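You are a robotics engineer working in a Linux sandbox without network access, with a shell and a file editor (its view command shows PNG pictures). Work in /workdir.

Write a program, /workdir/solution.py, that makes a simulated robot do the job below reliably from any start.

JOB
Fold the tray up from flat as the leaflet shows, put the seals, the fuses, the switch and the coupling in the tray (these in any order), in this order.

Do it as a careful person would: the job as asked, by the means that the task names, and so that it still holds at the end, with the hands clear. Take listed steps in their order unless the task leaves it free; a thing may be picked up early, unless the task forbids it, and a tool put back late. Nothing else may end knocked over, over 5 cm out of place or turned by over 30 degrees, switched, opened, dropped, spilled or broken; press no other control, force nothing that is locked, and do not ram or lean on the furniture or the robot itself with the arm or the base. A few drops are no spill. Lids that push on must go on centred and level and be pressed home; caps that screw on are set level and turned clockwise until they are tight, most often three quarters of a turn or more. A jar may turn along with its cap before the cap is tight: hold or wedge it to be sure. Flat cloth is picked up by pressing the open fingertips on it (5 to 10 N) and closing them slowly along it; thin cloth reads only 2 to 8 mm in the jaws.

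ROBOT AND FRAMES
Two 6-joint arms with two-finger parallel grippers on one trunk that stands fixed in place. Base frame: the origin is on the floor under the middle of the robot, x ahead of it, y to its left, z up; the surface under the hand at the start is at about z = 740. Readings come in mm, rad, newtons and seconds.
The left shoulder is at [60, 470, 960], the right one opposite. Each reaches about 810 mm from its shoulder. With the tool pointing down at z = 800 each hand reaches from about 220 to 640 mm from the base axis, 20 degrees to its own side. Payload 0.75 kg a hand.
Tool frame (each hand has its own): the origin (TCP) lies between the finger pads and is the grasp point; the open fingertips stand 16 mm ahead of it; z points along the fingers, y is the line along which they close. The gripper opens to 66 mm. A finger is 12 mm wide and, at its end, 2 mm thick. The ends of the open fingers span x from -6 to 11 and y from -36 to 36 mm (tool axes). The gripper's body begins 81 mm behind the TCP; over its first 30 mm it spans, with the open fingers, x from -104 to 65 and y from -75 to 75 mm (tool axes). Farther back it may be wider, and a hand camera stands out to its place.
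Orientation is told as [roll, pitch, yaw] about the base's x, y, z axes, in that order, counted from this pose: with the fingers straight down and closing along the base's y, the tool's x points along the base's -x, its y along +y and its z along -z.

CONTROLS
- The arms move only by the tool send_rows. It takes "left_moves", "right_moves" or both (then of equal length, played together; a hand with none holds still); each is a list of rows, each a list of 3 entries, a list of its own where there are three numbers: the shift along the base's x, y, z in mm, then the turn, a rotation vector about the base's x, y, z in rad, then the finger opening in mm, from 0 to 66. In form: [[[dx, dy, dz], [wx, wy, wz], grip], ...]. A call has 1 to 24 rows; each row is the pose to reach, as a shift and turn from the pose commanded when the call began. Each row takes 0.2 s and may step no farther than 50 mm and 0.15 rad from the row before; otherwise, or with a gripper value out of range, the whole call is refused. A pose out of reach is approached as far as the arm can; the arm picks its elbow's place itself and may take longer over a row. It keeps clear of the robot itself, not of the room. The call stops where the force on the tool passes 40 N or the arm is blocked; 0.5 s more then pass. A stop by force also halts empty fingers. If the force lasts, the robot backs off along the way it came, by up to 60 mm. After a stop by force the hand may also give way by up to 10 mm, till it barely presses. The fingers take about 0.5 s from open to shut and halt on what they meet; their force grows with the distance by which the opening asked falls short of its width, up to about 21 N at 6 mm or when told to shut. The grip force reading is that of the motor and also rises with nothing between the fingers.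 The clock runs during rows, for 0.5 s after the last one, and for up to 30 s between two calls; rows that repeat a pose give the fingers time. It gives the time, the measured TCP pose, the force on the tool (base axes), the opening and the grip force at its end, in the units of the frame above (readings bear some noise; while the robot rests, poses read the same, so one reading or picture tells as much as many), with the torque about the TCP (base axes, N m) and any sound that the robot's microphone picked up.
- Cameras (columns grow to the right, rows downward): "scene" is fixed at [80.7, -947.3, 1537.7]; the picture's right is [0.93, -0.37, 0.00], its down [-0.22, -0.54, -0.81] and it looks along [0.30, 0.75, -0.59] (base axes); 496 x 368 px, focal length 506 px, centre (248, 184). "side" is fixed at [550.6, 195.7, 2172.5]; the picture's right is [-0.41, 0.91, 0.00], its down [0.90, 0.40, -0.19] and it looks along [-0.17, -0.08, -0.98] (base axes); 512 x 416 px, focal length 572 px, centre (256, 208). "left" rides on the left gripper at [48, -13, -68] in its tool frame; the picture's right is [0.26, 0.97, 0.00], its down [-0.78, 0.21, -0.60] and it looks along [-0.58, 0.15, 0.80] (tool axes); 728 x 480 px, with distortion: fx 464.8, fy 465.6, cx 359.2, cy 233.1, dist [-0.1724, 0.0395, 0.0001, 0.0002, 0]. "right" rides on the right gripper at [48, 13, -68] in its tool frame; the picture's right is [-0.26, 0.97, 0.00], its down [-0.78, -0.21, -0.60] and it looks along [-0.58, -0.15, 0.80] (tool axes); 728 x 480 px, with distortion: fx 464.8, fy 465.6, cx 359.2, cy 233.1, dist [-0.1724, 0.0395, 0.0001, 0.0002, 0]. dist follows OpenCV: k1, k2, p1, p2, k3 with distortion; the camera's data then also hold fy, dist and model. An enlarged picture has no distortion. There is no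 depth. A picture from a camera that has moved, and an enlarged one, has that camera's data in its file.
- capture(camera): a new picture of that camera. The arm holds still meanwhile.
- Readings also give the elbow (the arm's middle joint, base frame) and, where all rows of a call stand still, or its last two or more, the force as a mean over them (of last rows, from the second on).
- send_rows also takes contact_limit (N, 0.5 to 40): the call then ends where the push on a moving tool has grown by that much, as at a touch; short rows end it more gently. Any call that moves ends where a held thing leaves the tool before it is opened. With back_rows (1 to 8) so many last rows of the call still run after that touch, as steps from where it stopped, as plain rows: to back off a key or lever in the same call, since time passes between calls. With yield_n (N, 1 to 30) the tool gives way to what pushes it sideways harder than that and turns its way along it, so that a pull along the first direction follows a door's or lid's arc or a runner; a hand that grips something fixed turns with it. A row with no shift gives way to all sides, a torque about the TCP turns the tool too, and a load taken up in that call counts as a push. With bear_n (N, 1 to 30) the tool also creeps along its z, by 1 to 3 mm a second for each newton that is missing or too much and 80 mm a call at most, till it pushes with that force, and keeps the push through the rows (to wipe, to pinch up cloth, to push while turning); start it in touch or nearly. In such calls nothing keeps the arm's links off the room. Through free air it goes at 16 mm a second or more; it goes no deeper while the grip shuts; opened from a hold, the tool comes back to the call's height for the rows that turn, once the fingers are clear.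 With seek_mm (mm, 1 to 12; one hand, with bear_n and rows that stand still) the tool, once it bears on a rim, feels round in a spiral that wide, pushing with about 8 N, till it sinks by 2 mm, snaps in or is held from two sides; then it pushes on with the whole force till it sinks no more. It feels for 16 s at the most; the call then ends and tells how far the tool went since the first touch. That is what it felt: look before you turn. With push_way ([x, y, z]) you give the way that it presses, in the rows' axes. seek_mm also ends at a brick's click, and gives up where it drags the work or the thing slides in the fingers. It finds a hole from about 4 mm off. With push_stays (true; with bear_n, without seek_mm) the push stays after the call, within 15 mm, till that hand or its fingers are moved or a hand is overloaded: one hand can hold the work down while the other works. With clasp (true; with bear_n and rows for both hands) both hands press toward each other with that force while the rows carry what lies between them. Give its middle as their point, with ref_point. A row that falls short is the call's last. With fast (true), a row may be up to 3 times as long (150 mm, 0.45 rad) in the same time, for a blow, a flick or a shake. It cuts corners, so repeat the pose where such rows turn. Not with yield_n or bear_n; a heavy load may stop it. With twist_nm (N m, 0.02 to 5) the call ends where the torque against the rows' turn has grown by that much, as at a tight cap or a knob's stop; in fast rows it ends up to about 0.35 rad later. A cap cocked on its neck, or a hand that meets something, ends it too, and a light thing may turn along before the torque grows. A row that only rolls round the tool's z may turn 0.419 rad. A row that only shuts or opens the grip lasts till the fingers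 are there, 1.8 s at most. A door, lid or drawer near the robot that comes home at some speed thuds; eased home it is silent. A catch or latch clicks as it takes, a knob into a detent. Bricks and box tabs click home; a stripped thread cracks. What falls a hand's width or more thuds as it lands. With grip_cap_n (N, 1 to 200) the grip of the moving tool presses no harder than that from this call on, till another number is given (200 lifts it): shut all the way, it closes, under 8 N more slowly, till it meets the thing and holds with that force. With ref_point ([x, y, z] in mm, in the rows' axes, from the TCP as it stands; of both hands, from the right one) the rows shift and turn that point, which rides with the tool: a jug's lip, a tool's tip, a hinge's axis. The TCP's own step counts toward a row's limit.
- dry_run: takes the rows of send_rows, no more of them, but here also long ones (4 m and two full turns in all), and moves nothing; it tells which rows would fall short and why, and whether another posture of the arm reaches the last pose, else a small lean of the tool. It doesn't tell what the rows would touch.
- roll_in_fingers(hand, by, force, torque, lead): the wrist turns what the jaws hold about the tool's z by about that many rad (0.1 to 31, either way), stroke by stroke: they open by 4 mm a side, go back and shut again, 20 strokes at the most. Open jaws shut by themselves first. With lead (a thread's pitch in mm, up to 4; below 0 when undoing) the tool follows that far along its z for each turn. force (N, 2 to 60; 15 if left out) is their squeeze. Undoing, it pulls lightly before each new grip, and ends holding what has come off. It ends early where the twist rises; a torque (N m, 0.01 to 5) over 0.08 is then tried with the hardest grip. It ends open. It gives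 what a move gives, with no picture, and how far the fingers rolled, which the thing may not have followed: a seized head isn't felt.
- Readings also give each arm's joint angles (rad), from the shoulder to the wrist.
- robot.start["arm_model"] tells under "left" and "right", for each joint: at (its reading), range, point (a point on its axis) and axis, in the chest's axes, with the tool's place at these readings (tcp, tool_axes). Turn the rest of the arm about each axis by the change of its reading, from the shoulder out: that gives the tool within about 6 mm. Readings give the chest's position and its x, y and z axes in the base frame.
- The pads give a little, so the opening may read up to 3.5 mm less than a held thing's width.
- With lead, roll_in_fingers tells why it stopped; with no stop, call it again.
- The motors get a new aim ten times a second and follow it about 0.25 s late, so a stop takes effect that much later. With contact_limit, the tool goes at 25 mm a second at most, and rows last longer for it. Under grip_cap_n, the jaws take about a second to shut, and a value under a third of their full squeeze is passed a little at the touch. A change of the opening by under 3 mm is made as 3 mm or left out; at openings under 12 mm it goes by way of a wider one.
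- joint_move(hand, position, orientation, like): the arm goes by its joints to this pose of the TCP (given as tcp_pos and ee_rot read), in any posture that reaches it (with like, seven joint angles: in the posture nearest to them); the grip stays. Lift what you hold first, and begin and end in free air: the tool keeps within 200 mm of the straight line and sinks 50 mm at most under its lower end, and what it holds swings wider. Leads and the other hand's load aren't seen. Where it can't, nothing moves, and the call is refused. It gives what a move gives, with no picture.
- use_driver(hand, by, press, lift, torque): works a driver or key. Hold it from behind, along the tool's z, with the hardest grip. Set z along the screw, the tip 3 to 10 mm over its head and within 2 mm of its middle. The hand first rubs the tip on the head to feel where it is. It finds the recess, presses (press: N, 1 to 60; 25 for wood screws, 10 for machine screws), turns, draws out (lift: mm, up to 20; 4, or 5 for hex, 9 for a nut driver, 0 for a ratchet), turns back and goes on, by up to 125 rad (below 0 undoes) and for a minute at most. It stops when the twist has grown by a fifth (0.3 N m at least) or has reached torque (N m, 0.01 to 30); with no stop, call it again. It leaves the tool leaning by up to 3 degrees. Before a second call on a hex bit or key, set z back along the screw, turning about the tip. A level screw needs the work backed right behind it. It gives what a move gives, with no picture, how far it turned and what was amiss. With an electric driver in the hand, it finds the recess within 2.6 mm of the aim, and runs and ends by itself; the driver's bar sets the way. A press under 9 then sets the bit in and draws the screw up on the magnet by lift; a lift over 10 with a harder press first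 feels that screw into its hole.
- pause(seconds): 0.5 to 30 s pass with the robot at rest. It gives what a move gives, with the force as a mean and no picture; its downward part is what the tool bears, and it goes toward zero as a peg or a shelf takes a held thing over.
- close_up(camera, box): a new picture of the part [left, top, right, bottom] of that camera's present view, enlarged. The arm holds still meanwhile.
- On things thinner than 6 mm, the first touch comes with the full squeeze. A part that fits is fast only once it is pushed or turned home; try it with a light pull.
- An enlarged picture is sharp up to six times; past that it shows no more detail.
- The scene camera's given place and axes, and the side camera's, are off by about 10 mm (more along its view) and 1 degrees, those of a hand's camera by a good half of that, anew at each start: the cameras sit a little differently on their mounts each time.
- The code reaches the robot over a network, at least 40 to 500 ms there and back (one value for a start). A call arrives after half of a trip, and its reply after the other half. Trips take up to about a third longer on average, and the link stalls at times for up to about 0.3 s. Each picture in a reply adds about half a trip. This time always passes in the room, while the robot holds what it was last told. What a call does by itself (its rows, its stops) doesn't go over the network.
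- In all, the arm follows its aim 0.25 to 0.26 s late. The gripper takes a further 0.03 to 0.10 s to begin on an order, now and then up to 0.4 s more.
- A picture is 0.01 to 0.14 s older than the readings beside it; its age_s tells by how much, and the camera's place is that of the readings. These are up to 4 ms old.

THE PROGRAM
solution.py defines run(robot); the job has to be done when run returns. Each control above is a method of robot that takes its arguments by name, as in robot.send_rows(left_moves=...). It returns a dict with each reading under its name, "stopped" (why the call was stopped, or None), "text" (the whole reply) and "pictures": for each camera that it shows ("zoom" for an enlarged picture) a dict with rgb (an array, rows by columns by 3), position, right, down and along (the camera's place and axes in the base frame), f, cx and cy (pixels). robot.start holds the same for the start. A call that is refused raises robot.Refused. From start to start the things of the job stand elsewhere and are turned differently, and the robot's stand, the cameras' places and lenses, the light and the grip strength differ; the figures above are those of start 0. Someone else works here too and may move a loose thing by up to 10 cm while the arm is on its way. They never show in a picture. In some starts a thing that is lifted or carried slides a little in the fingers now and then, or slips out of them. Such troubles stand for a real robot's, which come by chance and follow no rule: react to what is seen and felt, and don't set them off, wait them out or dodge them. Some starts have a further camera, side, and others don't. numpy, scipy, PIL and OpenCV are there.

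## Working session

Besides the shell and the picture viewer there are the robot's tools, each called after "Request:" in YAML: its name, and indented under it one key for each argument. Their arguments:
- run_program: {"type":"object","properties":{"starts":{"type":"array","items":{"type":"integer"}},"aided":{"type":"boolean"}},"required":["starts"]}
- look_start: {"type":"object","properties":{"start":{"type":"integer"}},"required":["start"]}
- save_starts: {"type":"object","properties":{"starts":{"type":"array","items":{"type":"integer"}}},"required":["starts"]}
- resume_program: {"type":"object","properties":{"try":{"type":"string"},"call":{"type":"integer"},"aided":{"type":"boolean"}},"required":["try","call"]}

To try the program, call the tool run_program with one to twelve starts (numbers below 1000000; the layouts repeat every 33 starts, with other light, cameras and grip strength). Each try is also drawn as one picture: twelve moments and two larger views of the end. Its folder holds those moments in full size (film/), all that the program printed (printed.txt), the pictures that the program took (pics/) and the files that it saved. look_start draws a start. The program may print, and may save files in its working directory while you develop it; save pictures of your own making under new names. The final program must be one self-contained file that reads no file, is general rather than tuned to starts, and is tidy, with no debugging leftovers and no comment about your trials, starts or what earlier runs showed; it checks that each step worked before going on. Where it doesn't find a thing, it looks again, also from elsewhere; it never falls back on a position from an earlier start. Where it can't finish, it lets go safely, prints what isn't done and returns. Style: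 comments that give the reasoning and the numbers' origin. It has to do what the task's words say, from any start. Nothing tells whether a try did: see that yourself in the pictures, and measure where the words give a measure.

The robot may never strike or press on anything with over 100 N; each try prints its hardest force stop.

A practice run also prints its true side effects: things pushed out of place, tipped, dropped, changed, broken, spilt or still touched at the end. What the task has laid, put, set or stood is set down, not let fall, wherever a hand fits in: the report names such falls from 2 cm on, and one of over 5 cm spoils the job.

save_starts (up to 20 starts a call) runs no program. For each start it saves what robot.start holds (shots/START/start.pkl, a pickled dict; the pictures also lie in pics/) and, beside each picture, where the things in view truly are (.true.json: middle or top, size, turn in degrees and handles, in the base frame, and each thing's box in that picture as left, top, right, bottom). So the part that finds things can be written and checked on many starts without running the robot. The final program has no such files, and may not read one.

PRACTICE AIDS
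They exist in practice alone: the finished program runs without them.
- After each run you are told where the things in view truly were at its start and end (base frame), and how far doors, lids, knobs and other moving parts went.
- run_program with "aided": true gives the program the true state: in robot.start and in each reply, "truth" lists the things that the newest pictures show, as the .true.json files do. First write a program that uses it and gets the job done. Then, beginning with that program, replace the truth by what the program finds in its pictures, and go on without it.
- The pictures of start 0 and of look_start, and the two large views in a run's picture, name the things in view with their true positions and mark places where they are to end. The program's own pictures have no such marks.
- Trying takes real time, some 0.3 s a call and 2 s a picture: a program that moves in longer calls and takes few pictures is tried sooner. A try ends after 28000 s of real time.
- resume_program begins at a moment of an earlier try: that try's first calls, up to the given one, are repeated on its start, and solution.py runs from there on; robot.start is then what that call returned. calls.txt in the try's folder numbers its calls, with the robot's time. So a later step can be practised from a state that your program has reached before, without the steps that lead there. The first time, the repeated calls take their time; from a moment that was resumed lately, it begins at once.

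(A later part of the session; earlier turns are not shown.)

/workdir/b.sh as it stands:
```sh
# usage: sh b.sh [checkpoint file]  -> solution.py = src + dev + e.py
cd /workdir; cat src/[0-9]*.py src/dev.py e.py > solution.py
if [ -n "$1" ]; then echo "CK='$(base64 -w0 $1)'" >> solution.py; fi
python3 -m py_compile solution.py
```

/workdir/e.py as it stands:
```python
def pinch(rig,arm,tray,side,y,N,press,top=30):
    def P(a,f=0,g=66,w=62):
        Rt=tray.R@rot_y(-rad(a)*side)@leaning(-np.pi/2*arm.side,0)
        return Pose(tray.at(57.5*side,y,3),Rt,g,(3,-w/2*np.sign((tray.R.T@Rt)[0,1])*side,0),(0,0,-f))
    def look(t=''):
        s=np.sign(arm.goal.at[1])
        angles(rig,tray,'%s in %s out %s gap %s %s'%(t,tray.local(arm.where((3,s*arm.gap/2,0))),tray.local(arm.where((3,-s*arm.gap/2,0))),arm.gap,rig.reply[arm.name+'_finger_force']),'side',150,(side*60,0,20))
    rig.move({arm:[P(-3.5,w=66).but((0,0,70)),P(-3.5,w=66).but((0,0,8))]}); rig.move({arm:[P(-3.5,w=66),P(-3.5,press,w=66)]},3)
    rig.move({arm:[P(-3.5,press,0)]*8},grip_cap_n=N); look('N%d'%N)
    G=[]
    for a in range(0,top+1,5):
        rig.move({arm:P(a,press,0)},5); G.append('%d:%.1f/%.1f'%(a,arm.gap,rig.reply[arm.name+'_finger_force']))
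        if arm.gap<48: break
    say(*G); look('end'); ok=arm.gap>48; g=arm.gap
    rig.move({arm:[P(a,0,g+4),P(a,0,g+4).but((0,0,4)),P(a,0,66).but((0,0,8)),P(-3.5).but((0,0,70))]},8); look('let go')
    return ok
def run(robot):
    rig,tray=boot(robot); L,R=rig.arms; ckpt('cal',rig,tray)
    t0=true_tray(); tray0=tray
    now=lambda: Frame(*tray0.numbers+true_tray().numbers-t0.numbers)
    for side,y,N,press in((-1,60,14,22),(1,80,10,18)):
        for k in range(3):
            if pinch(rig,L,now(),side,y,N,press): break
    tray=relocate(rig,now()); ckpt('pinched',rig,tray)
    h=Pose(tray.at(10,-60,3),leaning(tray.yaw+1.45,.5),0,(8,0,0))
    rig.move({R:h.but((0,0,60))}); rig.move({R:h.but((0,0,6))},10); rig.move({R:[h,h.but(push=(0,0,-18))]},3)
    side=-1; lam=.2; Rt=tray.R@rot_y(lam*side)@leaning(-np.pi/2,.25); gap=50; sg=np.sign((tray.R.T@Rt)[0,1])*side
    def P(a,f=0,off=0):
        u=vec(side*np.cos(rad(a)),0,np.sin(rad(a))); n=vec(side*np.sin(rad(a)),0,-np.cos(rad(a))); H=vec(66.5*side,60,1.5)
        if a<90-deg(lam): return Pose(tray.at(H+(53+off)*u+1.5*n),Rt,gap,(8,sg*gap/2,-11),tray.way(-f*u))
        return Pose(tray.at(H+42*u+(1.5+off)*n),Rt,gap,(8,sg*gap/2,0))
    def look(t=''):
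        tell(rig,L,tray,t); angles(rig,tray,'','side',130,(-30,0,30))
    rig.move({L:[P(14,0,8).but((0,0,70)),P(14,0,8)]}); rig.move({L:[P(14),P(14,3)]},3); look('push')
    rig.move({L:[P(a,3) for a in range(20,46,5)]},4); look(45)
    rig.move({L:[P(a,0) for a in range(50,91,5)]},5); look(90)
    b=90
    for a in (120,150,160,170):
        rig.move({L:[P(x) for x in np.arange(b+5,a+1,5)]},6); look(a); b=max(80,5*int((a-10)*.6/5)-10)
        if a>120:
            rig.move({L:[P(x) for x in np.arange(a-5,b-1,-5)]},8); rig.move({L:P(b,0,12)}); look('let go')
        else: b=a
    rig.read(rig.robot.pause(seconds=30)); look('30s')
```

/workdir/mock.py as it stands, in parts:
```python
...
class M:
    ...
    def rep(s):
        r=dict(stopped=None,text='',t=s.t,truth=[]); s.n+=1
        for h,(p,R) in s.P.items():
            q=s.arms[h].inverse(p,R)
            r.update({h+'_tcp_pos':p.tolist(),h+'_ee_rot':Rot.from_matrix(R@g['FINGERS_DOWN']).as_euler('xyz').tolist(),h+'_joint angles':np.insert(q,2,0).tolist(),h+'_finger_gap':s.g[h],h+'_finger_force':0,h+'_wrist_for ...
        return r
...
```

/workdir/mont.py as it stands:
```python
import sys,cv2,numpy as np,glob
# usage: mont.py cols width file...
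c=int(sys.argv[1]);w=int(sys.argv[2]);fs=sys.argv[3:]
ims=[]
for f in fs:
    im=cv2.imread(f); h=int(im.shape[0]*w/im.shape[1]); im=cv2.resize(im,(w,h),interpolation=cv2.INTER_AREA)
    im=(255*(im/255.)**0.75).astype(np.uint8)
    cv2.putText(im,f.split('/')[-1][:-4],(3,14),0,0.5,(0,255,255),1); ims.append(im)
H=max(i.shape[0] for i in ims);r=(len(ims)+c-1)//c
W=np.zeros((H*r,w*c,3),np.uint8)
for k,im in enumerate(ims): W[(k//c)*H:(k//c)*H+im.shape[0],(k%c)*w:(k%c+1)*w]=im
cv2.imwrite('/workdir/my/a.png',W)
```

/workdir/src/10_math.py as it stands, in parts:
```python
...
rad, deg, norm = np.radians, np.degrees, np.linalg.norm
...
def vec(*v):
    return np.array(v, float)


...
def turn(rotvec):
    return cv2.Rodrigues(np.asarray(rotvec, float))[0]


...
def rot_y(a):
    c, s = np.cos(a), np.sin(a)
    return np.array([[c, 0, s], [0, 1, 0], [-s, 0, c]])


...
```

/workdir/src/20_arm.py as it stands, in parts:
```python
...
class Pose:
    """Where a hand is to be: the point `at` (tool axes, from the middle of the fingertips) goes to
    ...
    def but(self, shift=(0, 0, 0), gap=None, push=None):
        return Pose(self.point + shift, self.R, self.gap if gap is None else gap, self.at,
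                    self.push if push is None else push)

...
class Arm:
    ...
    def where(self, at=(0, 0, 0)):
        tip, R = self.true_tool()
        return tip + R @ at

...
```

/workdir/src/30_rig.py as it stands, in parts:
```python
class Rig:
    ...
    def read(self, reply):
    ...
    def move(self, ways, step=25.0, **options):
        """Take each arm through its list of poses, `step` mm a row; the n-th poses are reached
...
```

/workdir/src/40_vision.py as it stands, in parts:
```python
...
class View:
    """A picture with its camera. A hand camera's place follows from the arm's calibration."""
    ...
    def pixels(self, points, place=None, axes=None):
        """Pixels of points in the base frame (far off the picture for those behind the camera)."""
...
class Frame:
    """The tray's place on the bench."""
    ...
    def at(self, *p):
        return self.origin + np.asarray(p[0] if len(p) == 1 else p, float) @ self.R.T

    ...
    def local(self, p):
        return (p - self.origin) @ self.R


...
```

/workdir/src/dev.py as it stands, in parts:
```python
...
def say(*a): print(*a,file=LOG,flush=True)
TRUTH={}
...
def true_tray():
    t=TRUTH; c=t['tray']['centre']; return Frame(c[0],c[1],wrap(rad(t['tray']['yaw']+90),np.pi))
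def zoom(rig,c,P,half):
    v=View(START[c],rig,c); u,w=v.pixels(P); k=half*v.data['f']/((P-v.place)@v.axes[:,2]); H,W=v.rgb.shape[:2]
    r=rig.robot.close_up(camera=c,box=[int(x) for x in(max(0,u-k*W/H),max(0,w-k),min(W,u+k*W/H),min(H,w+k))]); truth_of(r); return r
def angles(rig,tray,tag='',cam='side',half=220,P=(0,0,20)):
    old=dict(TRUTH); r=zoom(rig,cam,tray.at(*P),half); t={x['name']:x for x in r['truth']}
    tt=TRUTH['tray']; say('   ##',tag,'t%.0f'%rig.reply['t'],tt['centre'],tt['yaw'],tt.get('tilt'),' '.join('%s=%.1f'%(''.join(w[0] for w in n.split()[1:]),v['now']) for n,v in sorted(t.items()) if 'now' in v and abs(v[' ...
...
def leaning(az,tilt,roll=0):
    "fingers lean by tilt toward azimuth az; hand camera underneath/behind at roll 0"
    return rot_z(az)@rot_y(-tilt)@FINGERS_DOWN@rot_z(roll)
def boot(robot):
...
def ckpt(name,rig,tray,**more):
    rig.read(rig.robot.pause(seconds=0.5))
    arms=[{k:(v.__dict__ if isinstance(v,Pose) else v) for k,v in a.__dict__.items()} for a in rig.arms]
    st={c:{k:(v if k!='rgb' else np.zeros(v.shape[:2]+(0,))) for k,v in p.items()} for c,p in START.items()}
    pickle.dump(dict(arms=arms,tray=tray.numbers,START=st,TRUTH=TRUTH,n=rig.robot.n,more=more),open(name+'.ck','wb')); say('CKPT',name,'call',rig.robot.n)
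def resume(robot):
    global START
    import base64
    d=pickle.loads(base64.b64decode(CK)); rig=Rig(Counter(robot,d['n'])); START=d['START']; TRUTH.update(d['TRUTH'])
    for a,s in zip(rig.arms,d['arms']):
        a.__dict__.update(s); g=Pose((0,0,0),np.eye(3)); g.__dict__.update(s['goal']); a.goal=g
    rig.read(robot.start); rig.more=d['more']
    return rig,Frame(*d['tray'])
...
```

```bash
cd /workdir && for d in runs/020*; do echo $d; grep -v '^\[' $d/log.txt; done
```

```text
runs/020_start1
cal [374.6  58.7 -14.1] 0.5094023042778328 [364.  57. -14.]
CKPT cal call 25
   ## N14 in [-91.9  60.7   2.3] out [-91.9  60.7   2.3] gap 65.5 0.2 t47 [363.0, 57.0, 741.0] -104.0 0 
0:29.1/2.1
   ## end in [-72.3  61.    3.7] out [-101.4   61.     3.7] gap 29.1 2.1 t49 [368.0, 55.0, 742.0] -105.0 0 
   ## let go in [-51.9  57.2  81.5] out [-117.7   57.2   76.3] gap 66.0 0.0 t53 [371.0, 53.0, 742.0] -105.0 0 
   ## N14 in [-62.7  62.7   3.5] out [-119.9   62.3    0.8] gap 57.3 12.9 t58 [371.0, 53.0, 742.0] -104.0 0 
0:57.1/12.7 5:57.0/12.3 10:56.7/14.1 15:29.4/0.7
   ## end in [-69.7  62.5   4.2] out [-98.1  62.3  11.7] gap 29.4 0.7 t66 [367.0, 55.0, 742.0] -103.0 0 fw=1.6
   ## let go in [-51.8  57.3  80.3] out [-117.7   57.6   75.3] gap 66.0 0.0 t70 [369.0, 53.0, 741.0] -103.0 0 fw=1.6
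   ## N14 in [-65.5  61.4   3.5] out [-119.7   61.4    0.8] gap 54.3 12.6 t76 [368.0, 53.0, 742.0] -103.0 0 fw=1.8
0:54.1/13.1 5:54.0/12.2 10:53.7/13.5 15:53.4/12.5 20:50.5/13.4 25:49.4/13.8 30:49.4/13.2
   ## end in [-64.9  59.4   4.9] out [-107.9   59.1   29.4] gap 49.4 13.2 t88 [373.0, 51.0, 741.0] -102.0 0 fw=32.0
   ## let go in [-52.3  57.3  79.2] out [-118.1   57.4   74.5] gap 66.0 0.1 t94 [364.0, 52.0, 868.0] -103.0 48 fw=11.1 low=0.9 row=0.5
   ## N10 in [75.  77.3  4.9] out [113.4  77.4   3.6] gap 38.5 1.2 t101 [530.0, 31.0, 782.0] -103.0 37 bw=1.5 fw=37.2 lbe=15.0 lfe=0.8 liw=4.6 low=8.6 lwt=5.2 row=1.2
0:22.1/9.2
   ## end in [82.  77.2  4.5] out [104.1  77.2   4.9] gap 22.1 9.2 t103 [523.0, 32.0, 782.0] -103.0 36 bw=1.5 fw=34.4 lbe=11.2 lfe=0.8 liw=4.1 low=6.7 lwt=4.5 row=1.1
   ## let go in [60.8 78.  76.6] out [126.5  78.1  73.7] gap 65.8 0.1 t106 [481.0, 22.0, 759.0] -78.0 6 bw=1.3 fw=18.8 lbe=4.9 lfe=0.9 liw=1.5 low=1.8 lwt=1.5 row=0.6
```

```bash
cd /workdir
python3 - <<'E'
s=open('/workdir/e.py').read()
s=s.replace("rig.move({arm:[P(a,0,g+4),P(a,0,g+4).but((0,0,4)),P(a,0,66).but((0,0,8)),P(-3.5).but((0,0,70))]},8); look('let go')",
"rig.move({arm:[P(a,0,g,g),P(a,0,g,g).but((0,0,3))]},8); rig.move({arm:[P(a/2,0,66,66).but((0,0,3)),P(-3.5,0,66,66).but((0,0,4))]},8); rig.move({arm:arm.goal.but((0,0,70))}); look('let go')")
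s=s.replace("rig,tray=boot(robot); L,R=rig.arms; ckpt('cal',rig,tray)","rig,tray=resume(robot); L,R=rig.arms")
s=s.replace("((-1,60,14,22),(1,80,10,18))","((-1,60,10,17),(1,80,10,17))").replace("arm.gap<48","arm.gap<45").replace("arm.gap>48","arm.gap>45")
open('/workdir/e.py','w').write(s)
E
sh b.sh runs/020_start1/cal.ck; python3 mock.py 1 2>&1 | tail -3
```

```text
mock ok: calls 97 t 131
```

Request:
resume_program:
  try: "020_start1"
  call: 25
  aided: true

```text
start 1: the program ran to its end; ended at 220 s after 90 calls; force stops 0; side effects: spares is still touched; picture: runs/021_start1/film.png
truly, at the start (base frame, mm): tray middle [364.0, 57.0, 741.0], turned -104.0 degrees; seals middle [418.0, 363.0, 751.0], turned 13.0 degrees; tray inside top [368.0, 56.0, 743.0], turned -104.0 degrees; fuses middle [250.0, -288.0, 750.0], turned 38.0 degrees; switch middle [518.0, 319.0, 752.0], turned -18.0 degrees; coupling middle [505.0, -98.0, 755.0], turned 72.0 degrees; tray right outer wall middle [330.0, -74.0, 741.0], turned to 0.0 degrees (shut 90.0, open 0.0); tray right wall top middle [323.0, -103.0, 741.0], turned to 0.0 degrees (shut 90.0, open 0.0); tray right inner wall middle [316.0, -132.0, 741.0], turned to 0.0 degrees (shut 90.0, open 0.0); tray right back ear middle [420.0, -96.0, 741.0], turned to 0.0 degrees (shut 90.0, open 0.0); tray right front ear middle [242.0, -51.0, 741.0], turned to 0.0 degrees (shut 90.0, open 0.0); tray back wall middle [454.0, 34.0, 741.0], turned to 0.0 degrees (shut 90.0, open 0.0); tray left front ear middle [308.0, 210.0, 741.0], turned to 0.0 degrees (shut 90.0, open 0.0); tray front wall middle [273.0, 80.0, 741.0], turned to 0.0 degrees (shut 90.0, open 0.0); tray left wall top middle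 [404.0, 216.0, 741.0], turned to 0.0 degrees (shut 90.0, open 0.0); tray left outer wall middle [397.0, 187.0, 741.0], turned to 0.0 degrees (shut 90.0, open 0.0)
truly, at the end (base frame, mm): tray middle [362.0, 54.0, 741.0], turned -103.0 degrees; seals middle [418.0, 363.0, 751.0], turned 13.0 degrees; tray inside top [366.0, 53.0, 743.0], turned -103.0 degrees; fuses middle [250.0, -288.0, 750.0], turned 38.0 degrees; switch middle [518.0, 319.0, 752.0], turned -18.0 degrees; coupling middle [505.0, -98.0, 755.0], turned 72.0 degrees; tray front wall middle [296.0, 69.0, 768.0], turned to 88.2 degrees (shut 90.0, open 0.0); tray right outer wall middle [332.0, -78.0, 742.0], turned to 0.0 degrees (shut 90.0, open 0.0); tray left front ear middle [308.0, 198.0, 766.0], turned to -35.1 degrees (shut 90.0, open 0.0); tray back wall middle [453.0, 33.0, 742.0], turned to 0.2 degrees (shut 90.0, open 0.0); tray right wall top middle [326.0, -107.0, 742.0], turned to -0.0 degrees (shut 90.0, open 0.0); tray right back ear middle [422.0, -98.0, 742.0], turned to 0.0 degrees (shut 90.0, open 0.0); tray right front ear middle [251.0, -53.0, 766.0], turned to -35.1 degrees (shut 90.0, open 0.0); tray left outer wall middle [392.0, 185.0, 742.0], turned to 0.0 degrees (shut 90.0, open 0.0); tray right inner wall middle [319.0, -136.0, 742.0], turned to -0.0 degrees (shut 90.0, open 0.0); tray left wall top middle [398.0, 215.0, 742.0], turned to -0.0 degrees (shut 90.0, open 0.0)
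truly, parts that move: tray right outer wall turns from 90 (shut) to 0 (open) degrees: 0 at the start, 0 to 0 on the way, 0 at the end; tray right wall top turns from 90 (shut) to 0 (open) degrees: 0 at the start, 0 to 0 on the way, -0 at the end; tray right inner wall turns from 90 (shut) to 0 (open) degrees: 0 at the start, 0 to 0 on the way, -0 at the end; tray right back ear turns from 90 (shut) to 0 (open) degrees: 0 at the start, 0 to 0 on the way, 0 at the end; tray right front ear turns from 90 (shut) to 0 (open) degrees: 0 at the start, -72.3 to 0 on the way, -35.1 at the end; tray back wall turns from 90 (shut) to 0 (open) degrees: 0 at the start, 0 to 14 on the way, 0.2 at the end; tray left front ear turns from 90 (shut) to 0 (open) degrees: 0 at the start, -72.3 to 0 on the way, -35.1 at the end; tray front wall turns from 90 (shut) to 0 (open) degrees: 0 at the start, 0 to 159.5 on the way, 88.2 at the end
```

```bash
cd /workdir && for d in runs/021*; do echo $d; grep -v '^\[' $d/log.txt; done
```

```text
runs/021_start1
   ## N10 in [-62.1  61.7   3.6] out [-118.8   61.6    0.9] gap 56.7 8.1 t48 [364.0, 57.0, 742.0] -104.0 0 
0:56.5/8.7 5:56.4/8.3 10:56.1/8.6 15:55.9/8.4 20:55.5/8.0 25:55.2/8.5 30:54.0/7.2
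   ## end in [-62.8  61.    4.4] out [-109.5   60.9   31.6] gap 54.0 7.2 t62 [364.0, 56.0, 741.0] -104.0 0 fw=35.1
   ## let go in [-57.5  60.2  77.2] out [-123.1   60.2   73. ] gap 65.7 0.0 t70 [367.0, 55.0, 741.0] -104.0 0 fw=13.0
   ## N10 in [65.6 81.7  3.8] out [120.2  81.8   1.1] gap 54.6 8.4 t78 [368.0, 55.0, 742.0] -104.0 0 fw=13.0
0:53.9/8.2 5:52.5/8.0 10:33.0/0.1
   ## end in [67.7 79.6  3.6] out [100.3  79.6   9.1] gap 33.0 0.1 t84 [367.0, 55.0, 742.0] -104.0 0 fw=13.0
   ## let go in [60.1 81.5 76.4] out [126.   81.6  72.6] gap 66.0 0.0 t89 [364.0, 56.0, 741.0] -103.0 0 fw=13.0
   ## N10 in [64.  81.8  3.6] out [119.5  82.    0.9] gap 55.5 7.7 t96 [364.0, 56.0, 742.0] -103.0 0 fw=13.0
0:55.4/8.4 5:55.2/8.1 10:54.9/8.7 15:35.2/0.0
   ## end in [66.5 81.   4.1] out [100.6  81.   12.9] gap 35.2 0.0 t104 [366.0, 55.0, 742.0] -104.0 0 fw=13.0
   ## let go in [56.8 80.2 74.9] out [122.5  80.2  71. ] gap 65.8 0.0 t110 [363.0, 55.0, 741.0] -103.0 0 fw=13.0
   ## N10 in [62.6 79.5  3.6] out [118.   79.4   1. ] gap 55.5 8.7 t116 [363.0, 54.0, 742.0] -103.0 0 fw=13.0
0:55.4/7.8 5:55.2/7.7 10:55.0/8.1 15:36.1/0.2
   ## end in [65.  79.3  4.1] out [100.   79.4  13. ] gap 36.1 0.2 t124 [365.0, 54.0, 742.0] -103.0 0 fw=13.0
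   ## let go in [58.6 79.8 77.2] out [124.5  80.2  73.1] gap 66.0 0.0 t131 [361.0, 54.0, 741.0] -102.0 0 fw=13.0
relocated [371.1  56.5 -11.8] 1.0436784085710027
CKPT pinched call 86
   push l at [-117.6   59.3   13. ] want [-118.3   60.    12.9] felt [ 5.9 -1.  -4.3] F [-7.2  1.2  1.9] gap 49.6  
   ##  t151 [361.0, 54.0, 741.0] -102.0 0 fw=13.2
   45 l at [-110.2   61.3   32.8] want [-105.    60.    37.9] felt [ 0.2  6.9 25.5] F [ -6.6  -1.2 -12.6] gap 49.8  
   ##  t155 [361.0, 54.0, 741.0] -102.0 0 fw=34.1
   90 l at [-73.2  58.   42.3] want [-68.   60.   43.5] felt [ 5.1 -0.1  0.2] F [-14.7   4.9   3.9] gap 49.6  
   ##  t158 [362.0, 54.0, 741.0] -103.0 0 fw=79.8
   120 l at [-50.8  57.7  39.7] want [-46.8  60.   38.6] felt [ 6.4 -2.  -1.3] F [-15.8   7.1   5.4] gap 49.5  
   ##  t160 [362.0, 54.0, 741.0] -103.0 0 fw=111.6
   150 l at [-33.9  57.6  28.8] want [-30.9  60.   23.8] felt [ 10.5  -5.1 -15.2] F [-14.1   7.2  14.3] gap 49.9  
   ##  t163 [362.0, 54.0, 741.0] -103.0 0 fw=141.3 lfe=-12.8 rfe=-12.8
   let go l at [-87.9  61.1  42.2] want [-87.1  60.   40.5] felt [ 4.5 -5.2 -9.5] F [ 9.9 -7.3 -5.7] gap 48.8  
   ##  t168 [362.0, 54.0, 741.0] -103.0 0 fw=73.7 lfe=-2.0 rfe=-2.0
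   160 l at [-30.9  58.4  25.3] want [-27.5  60.   17.3] felt [ 10.8  -5.7 -15.5] F [-19.   12.5  22. ] gap 50.2  
   ##  t172 [362.0, 54.0, 741.0] -103.0 0 fw=147.7 lfe=-28.5 rfe=-28.5
   let go l at [-87.8  60.4  39.8] want [-87.1  60.   40.5] felt [ 0.1 -0.8  2.1] F [10.1 -7.7 -5.8] gap 48.8  
   ##  t178 [362.0, 54.0, 741.0] -103.0 0 fw=81.0 lfe=-14.8 rfe=-14.8
   170 l at [-26.1  58.1  18.2] want [-25.4  60.   10.3] felt [ 9.1 -5.8 -8.7] F [-15.2   9.9  19.3] gap 49.5  
   ##  t183 [362.0, 54.0, 741.0] -103.0 0 fw=159.5 lfe=-72.3 rfe=-72.3
   let go l at [-81.8  60.6  42. ] want [-83.6  60.   42.2] felt [  1.5  -3.3 -10.1] F [11.3 -7.9 -5.8] gap 48.8  
   ##  t188 [362.0, 54.0, 741.0] -103.0 0 fw=88.2 lfe=-35.2 rfe=-35.2
   30s l at [-82.6  60.5  45.5] want [-83.6  60.   42.2] felt [-0.7 -0.9 -2.1] F [ 3.2 -3.  -3.9] gap 48.8  
   ##  t220 [362.0, 54.0, 741.0] -103.0 0 fw=88.2 lfe=-35.2 rfe=-35.2
```

```bash
cd /workdir
cat > e.py <<'E'
def pinch(rig,arm,tray,side,y,N,press,top=30):
    def P(a,f=0,g=66,w=62):
        Rt=tray.R@rot_y(-rad(a)*side)@leaning(-np.pi/2*arm.side,0)
        return Pose(tray.at(57.5*side,y,3),Rt,g,(3,-w/2*np.sign((tray.R.T@Rt)[0,1])*side,0),(0,0,-f))
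    def look(t=''):
        s=np.sign(arm.goal.at[1]); zoom(rig,'side',tray.at(side*90,-60,0),80); w=TRUTH['tray back wall']['now']
        i,o=tray.local(arm.where((3,s*arm.gap/2,0))),tray.local(arm.where((3,-s*arm.gap/2,0)))
        say(t,'wall %.1f tip-wall %.2f in %.1f,%.1f,%.1f out %.1f,%.1f gap %.1f grip %.1f'%(w,o[2]-52.8*np.sin(rad(w)),*i,o[0],o[1],arm.gap,rig.reply[arm.name+'_finger_force']),arm.force,rig.reply['left_torque'])
    rig.move({arm:[P(-3.5,w=66).but((0,0,70)),P(-3.5,w=66).but((0,0,8))]}); rig.move({arm:[P(-3.5,w=66),P(-3.5,press,w=66)]},3)
    rig.move({arm:[P(-3.5,press,0)]*8},grip_cap_n=N); look('N%d'%N)
    for a in (0,3,5,6,7,8,9,10,11,12,13,15,18):
        rig.move({arm:P(a,press,0)},5); look(a)
        if arm.gap<45: break
    ok=arm.gap>45; g=arm.gap
    rig.move({arm:[P(a,0,g,g),P(a,0,g,g).but((0,0,3))]},8); rig.move({arm:[P(a/2,0,66,66).but((0,0,3)),P(-3.5,0,66,66).but((0,0,4))]},8); rig.move({arm:arm.goal.but((0,0,70))}); angles(rig,tray)
    return ok
def run(robot):
    rig,tray=resume(robot); L,R=rig.arms
    t0=true_tray(); tray0=tray
    now=lambda: Frame(*tray0.numbers+true_tray().numbers-t0.numbers)
    for N in (4,9,16): 
        if pinch(rig,L,now(),1,80,N,18): break
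E
sed -i "s/h+'_finger_force':0,/h+'_finger_force':0,/" mock.py; sh b.sh runs/021_start1/pinched.ck; python3 mock.py 1 2>&1 | tail -3
```

```text
mock ok: calls 31 t 40
```

Request:
resume_program:
  try: "021_start1"
  call: 86
  aided: true

```text
start 1: the program ran to its end; ended at 192 s after 48 calls; force stops 0; side effects: none; picture: runs/022_start1/film.png
truly, at the start (base frame, mm): tray middle [364.0, 57.0, 741.0], turned -104.0 degrees; seals middle [418.0, 363.0, 751.0], turned 13.0 degrees; tray inside top [368.0, 56.0, 743.0], turned -104.0 degrees; fuses middle [250.0, -288.0, 750.0], turned 38.0 degrees; switch middle [518.0, 319.0, 752.0], turned -18.0 degrees; coupling middle [505.0, -98.0, 755.0], turned 72.0 degrees; tray right outer wall middle [330.0, -74.0, 741.0], turned to 0.0 degrees (shut 90.0, open 0.0); tray right wall top middle [323.0, -103.0, 741.0], turned to 0.0 degrees (shut 90.0, open 0.0); tray right inner wall middle [316.0, -132.0, 741.0], turned to 0.0 degrees (shut 90.0, open 0.0); tray right back ear middle [420.0, -96.0, 741.0], turned to 0.0 degrees (shut 90.0, open 0.0); tray right front ear middle [242.0, -51.0, 741.0], turned to 0.0 degrees (shut 90.0, open 0.0); tray back wall middle [454.0, 34.0, 741.0], turned to 0.0 degrees (shut 90.0, open 0.0); tray left front ear middle [308.0, 210.0, 741.0], turned to 0.0 degrees (shut 90.0, open 0.0); tray front wall middle [273.0, 80.0, 741.0], turned to 0.0 degrees (shut 90.0, open 0.0); tray left wall top middle [404.0, 216.0, 741.0], turned to 0.0 degrees (shut 90.0, open 0.0); tray left outer wall middle [397.0, 187.0, 741.0], turned to 0.0 degrees (shut 90.0, open 0.0)
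truly, at the end (base frame, mm): tray middle [357.0, 53.0, 741.0], turned -101.0 degrees; seals middle [418.0, 363.0, 751.0], turned 13.0 degrees; tray inside top [361.0, 52.0, 743.0], turned -101.0 degrees; fuses middle [250.0, -288.0, 750.0], turned 38.0 degrees; switch middle [518.0, 319.0, 752.0], turned -18.0 degrees; coupling middle [505.0, -98.0, 755.0], turned 72.0 degrees; tray left back ear middle [472.0, 168.0, 744.0], turned to 0.0 degrees (shut 90.0, open 0.0); tray back wall middle [449.0, 36.0, 744.0], turned to 5.9 degrees (shut 90.0, open 0.0); tray left outer wall middle [382.0, 186.0, 742.0], turned to 0.0 degrees (shut 90.0, open 0.0); tray left wall top middle [387.0, 215.0, 742.0], turned to -0.0 degrees (shut 90.0, open 0.0); tray right inner wall middle [322.0, -138.0, 742.0], turned to -0.0 degrees (shut 90.0, open 0.0); tray left inner wall middle [393.0, 244.0, 742.0], turned to -0.0 degrees (shut 90.0, open 0.0); tray right wall top middle [327.0, -109.0, 742.0], turned to -0.0 degrees (shut 90.0, open 0.0); tray right outer wall middle [333.0, -80.0, 742.0], turned to 0.0 degrees (shut 90.0, open 0.0); tray left front ear middle [292.0, 202.0, 747.0], turned to -0.0 degrees (shut 90.0, open 0.0); tray right back ear middle [423.0, -96.0, 744.0], turned to 0.0 degrees (shut 90.0, open 0.0)
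truly, parts that move: tray right outer wall turns from 90 (shut) to 0 (open) degrees: 0 at the start, 0 to 0 on the way, 0 at the end; tray right wall top turns from 90 (shut) to 0 (open) degrees: 0 at the start, 0 to 0 on the way, -0 at the end; tray right inner wall turns from 90 (shut) to 0 (open) degrees: 0 at the start, 0 to 0 on the way, -0 at the end; tray right back ear turns from 90 (shut) to 0 (open) degrees: 0 at the start, 0 to 0 on the way, 0 at the end; tray right front ear turns from 90 (shut) to 0 (open) degrees: 0 at the start, 0 to 0 on the way, 0 at the end; tray back wall turns from 90 (shut) to 0 (open) degrees: 0 at the start, 0 to 22.8 on the way, 5.9 at the end; tray left front ear turns from 90 (shut) to 0 (open) degrees: 0 at the start, 0 to 0 on the way, -0 at the end; tray front wall turns from 90 (shut) to 0 (open) degrees: 0 at the start, 0 to 35.1 on the way, 13 at the end
```

```bash
cd /workdir && cat runs/022*/log.txt
```

```text
N4 wall 0.2 tip-wall 0.95 in 62.1,80.9,3.8 out 120.2,80.9 gap 58.2 grip 3.1 [10.2 -6.5  9.3] [0.09, 0.43, -0.04]
0 wall 3.7 tip-wall 0.94 in 62.0,81.2,3.8 out 120.0,81.1 gap 58.0 grip 3.0 [ 17.  -12.5   9.8] [0.2, 0.67, -0.03]
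3 wall 6.6 tip-wall 1.09 in 61.0,81.4,3.8 out 118.9,81.5 gap 58.0 grip 2.4 [ 17.  -11.7   9. ] [0.19, 0.69, 0.01]
5 wall 1.9 tip-wall 5.88 in 64.0,80.5,3.9 out 108.7,80.4 gap 44.9 grip 1.5 [ 3.8 -1.3 15.2] [0.16, 0.49, 0.01]
   ##  t159 [361.0, 53.0, 741.0] -102.0 0 bw=1.9 fw=13.0
N9 wall 1.9 tip-wall -0.71 in 63.5,81.4,3.7 out 120.1,81.4 gap 56.7 grip 7.8 [ 16.3 -11.7   8.9] [0.35, 0.49, -0.06]
0 wall 5.7 tip-wall -0.71 in 63.4,81.5,3.9 out 119.9,81.5 gap 56.5 grip 7.6 [ 17.6 -12.8   7.9] [0.13, 0.64, -0.03]
3 wall 8.2 tip-wall -0.23 in 62.8,81.9,3.9 out 118.6,82.2 gap 55.9 grip 8.1 [15.3 -9.6  9.9] [0.26, 0.8, 0.07]
5 wall 9.9 tip-wall -0.31 in 62.6,81.8,3.9 out 118.2,82.0 gap 55.8 grip 7.4 [ 15.4 -10.2   9.7] [0.27, 0.79, 0.05]
6 wall 10.9 tip-wall -0.37 in 62.7,81.8,3.8 out 118.2,82.0 gap 55.8 grip 7.3 [14.2 -9.8 11.3] [0.28, 0.8, 0.1]
7 wall 11.8 tip-wall -0.16 in 62.6,81.7,4.0 out 118.0,81.9 gap 55.8 grip 6.5 [ 14.3 -10.   10.3] [0.24, 0.83, 0.09]
8 wall 13.1 tip-wall -0.04 in 62.7,81.7,4.1 out 117.7,81.8 gap 55.6 grip 7.2 [12.4 -9.1 10.9] [0.25, 0.78, 0.11]
9 wall 13.8 tip-wall -0.01 in 62.8,81.8,3.9 out 117.8,82.0 gap 55.6 grip 6.9 [ 13.7 -10.5  11.2] [0.33, 0.85, -0.02]
10 wall 14.8 tip-wall 0.22 in 62.8,81.8,3.9 out 117.5,82.0 gap 55.6 grip 7.9 [ 14.7 -10.   11.6] [0.27, 0.79, 0.02]
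11 wall 16.1 tip-wall 0.38 in 62.6,81.7,4.1 out 117.0,81.9 gap 55.5 grip 7.9 [ 15.6 -11.5   8.8] [0.28, 0.77, 0.01]
12 wall 16.6 tip-wall 0.31 in 62.2,81.8,4.0 out 116.5,82.0 gap 55.5 grip 7.6 [ 15.6 -11.8   8.5] [0.28, 0.67, 0.02]
13 wall 17.8 tip-wall 0.26 in 62.0,81.8,3.9 out 116.0,82.1 gap 55.4 grip 7.9 [15.2 -9.9  8.4] [0.24, 0.73, 0.14]
15 wall 19.7 tip-wall 0.50 in 61.9,81.8,4.1 out 115.4,82.1 gap 55.4 grip 7.5 [ 13.4 -10.1   9.1] [0.29, 0.75, -0.01]
18 wall 22.8 tip-wall 0.59 in 62.1,81.9,4.2 out 114.4,82.2 gap 55.0 grip 7.3 [13.9 -9.   8. ] [0.38, 0.69, 0.09]
   ##  t192 [357.0, 53.0, 741.0] -101.0 0 bw=5.9
```

```bash
cd /workdir
ls runs/021*/film runs/021*/pics/*.png | tail -30; python3 mont.py 3 520 $(ls runs/021*/pics/*zoom.png | tail -3)
```

```text
runs/021_start1/pics/089_zoom.png
runs/021_start1/pics/096_zoom.png
runs/021_start1/pics/100_zoom.png
runs/021_start1/pics/103_left.png
runs/021_start1/pics/106_right.png
runs/021_start1/pics/116_zoom.png
runs/021_start1/pics/118_zoom.png
runs/021_start1/pics/121_zoom.png
runs/021_start1/pics/123_zoom.png
runs/021_start1/pics/125_zoom.png
runs/021_start1/pics/129_zoom.png
runs/021_start1/pics/131_zoom.png
runs/021_start1/pics/135_zoom.png
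runs/021_start1/pics/137_zoom.png
runs/021_start1/pics/141_zoom.png
runs/021_start1/pics/144_zoom.png

runs/021_start1/film:
00_0s.png
01_19s.png
02_30s.png
03_50s.png
04_68s.png
05_80s.png
06_98s.png
07_110s.png
08_133s.png
09_158s.png
10_177s.png
11_220s.png
```

View /workdir/my/a.png

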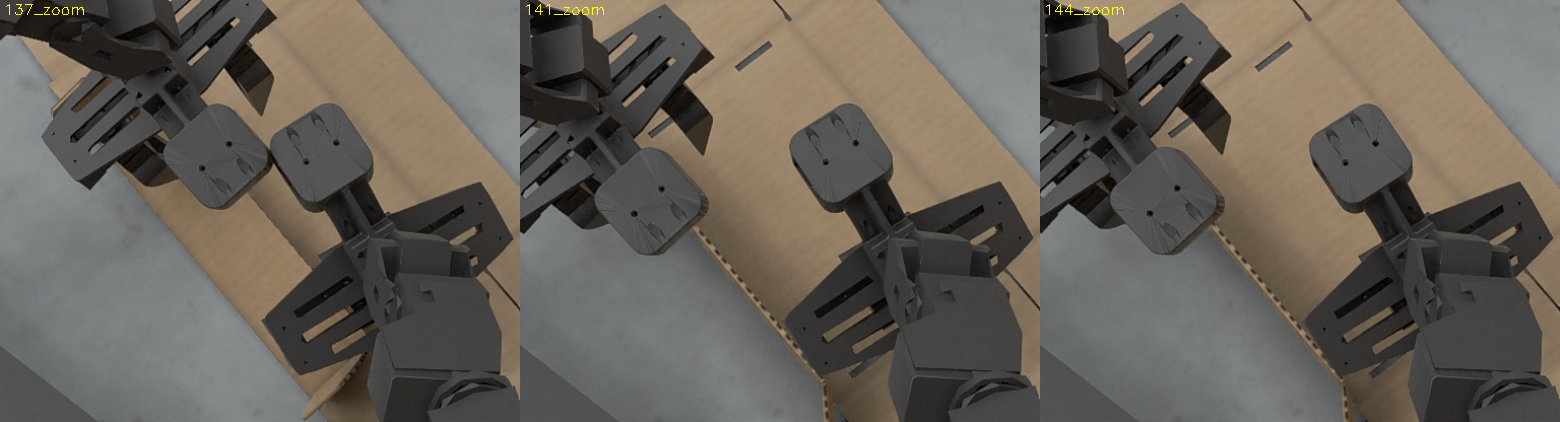

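```bash
cd /workdir && cat > a8.py <<'E'
import pickle,json,numpy as np,cv2
exec(open('src/10_math.py').read()); exec(open('src/20_arm.py').read()); exec(open('src/40_vision.py').read())
np.set_printoptions(precision=1,suppress=True,linewidth=170)
d=pickle.load(open('runs/009_start28/cal.ck','rb')); e=d['arms'][0]['errors']
j=json.load(open('runs/016_start28/pics/044_left.json')); print(j)
im=cv2.imread('runs/016_start28/pics/044_left.png')
M=np.array([[.26,.97,0],[-.78,.21,-.6],[-.58,.15,.8]]).T; M=Rotation.from_matrix(M).as_matrix()
v=View.__new__(View); v.data=j; v.place=vec(48,-13,-84)+e[6:9]; v.axes=turn(e[9:12])@M
g=61.2
for z in (0,-10,-20,-30,-40,-50):
    for s in(1,-1):
        P=np.array([[x,s*g/2,z] for x in np.arange(-30,31,5)]); uv=v.pixels(P)
        for (u,w),p in zip(uv,P): cv2.circle(im,(int(u),int(w)),2,(0,255,255) if p[0]==0 else (0,0,255) if p[0]%10==0 else (255,200,0),-1)
cv2.imwrite('my/a.png',cv2.resize((255*(im/255.)**.6).astype(np.uint8),None,fx=1.6,fy=1.6))
E
python3 a8.py
```

```text
{'position': [438.9, 127.9, 834.9], 'right': [0.9495, 0.2345, -0.2086], 'down': [0.3098, -0.807, 0.5029], 'along': [-0.0503, -0.542, -0.8388], 'f': 464.8, 'cx': 359.2, 'cy': 233.1, 'fy': 465.6, 'dist': [-0.1724, 0.0395, 0.0001, 0.0002, 0], 'model': 'radial', 'age_s': 0.025}
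```

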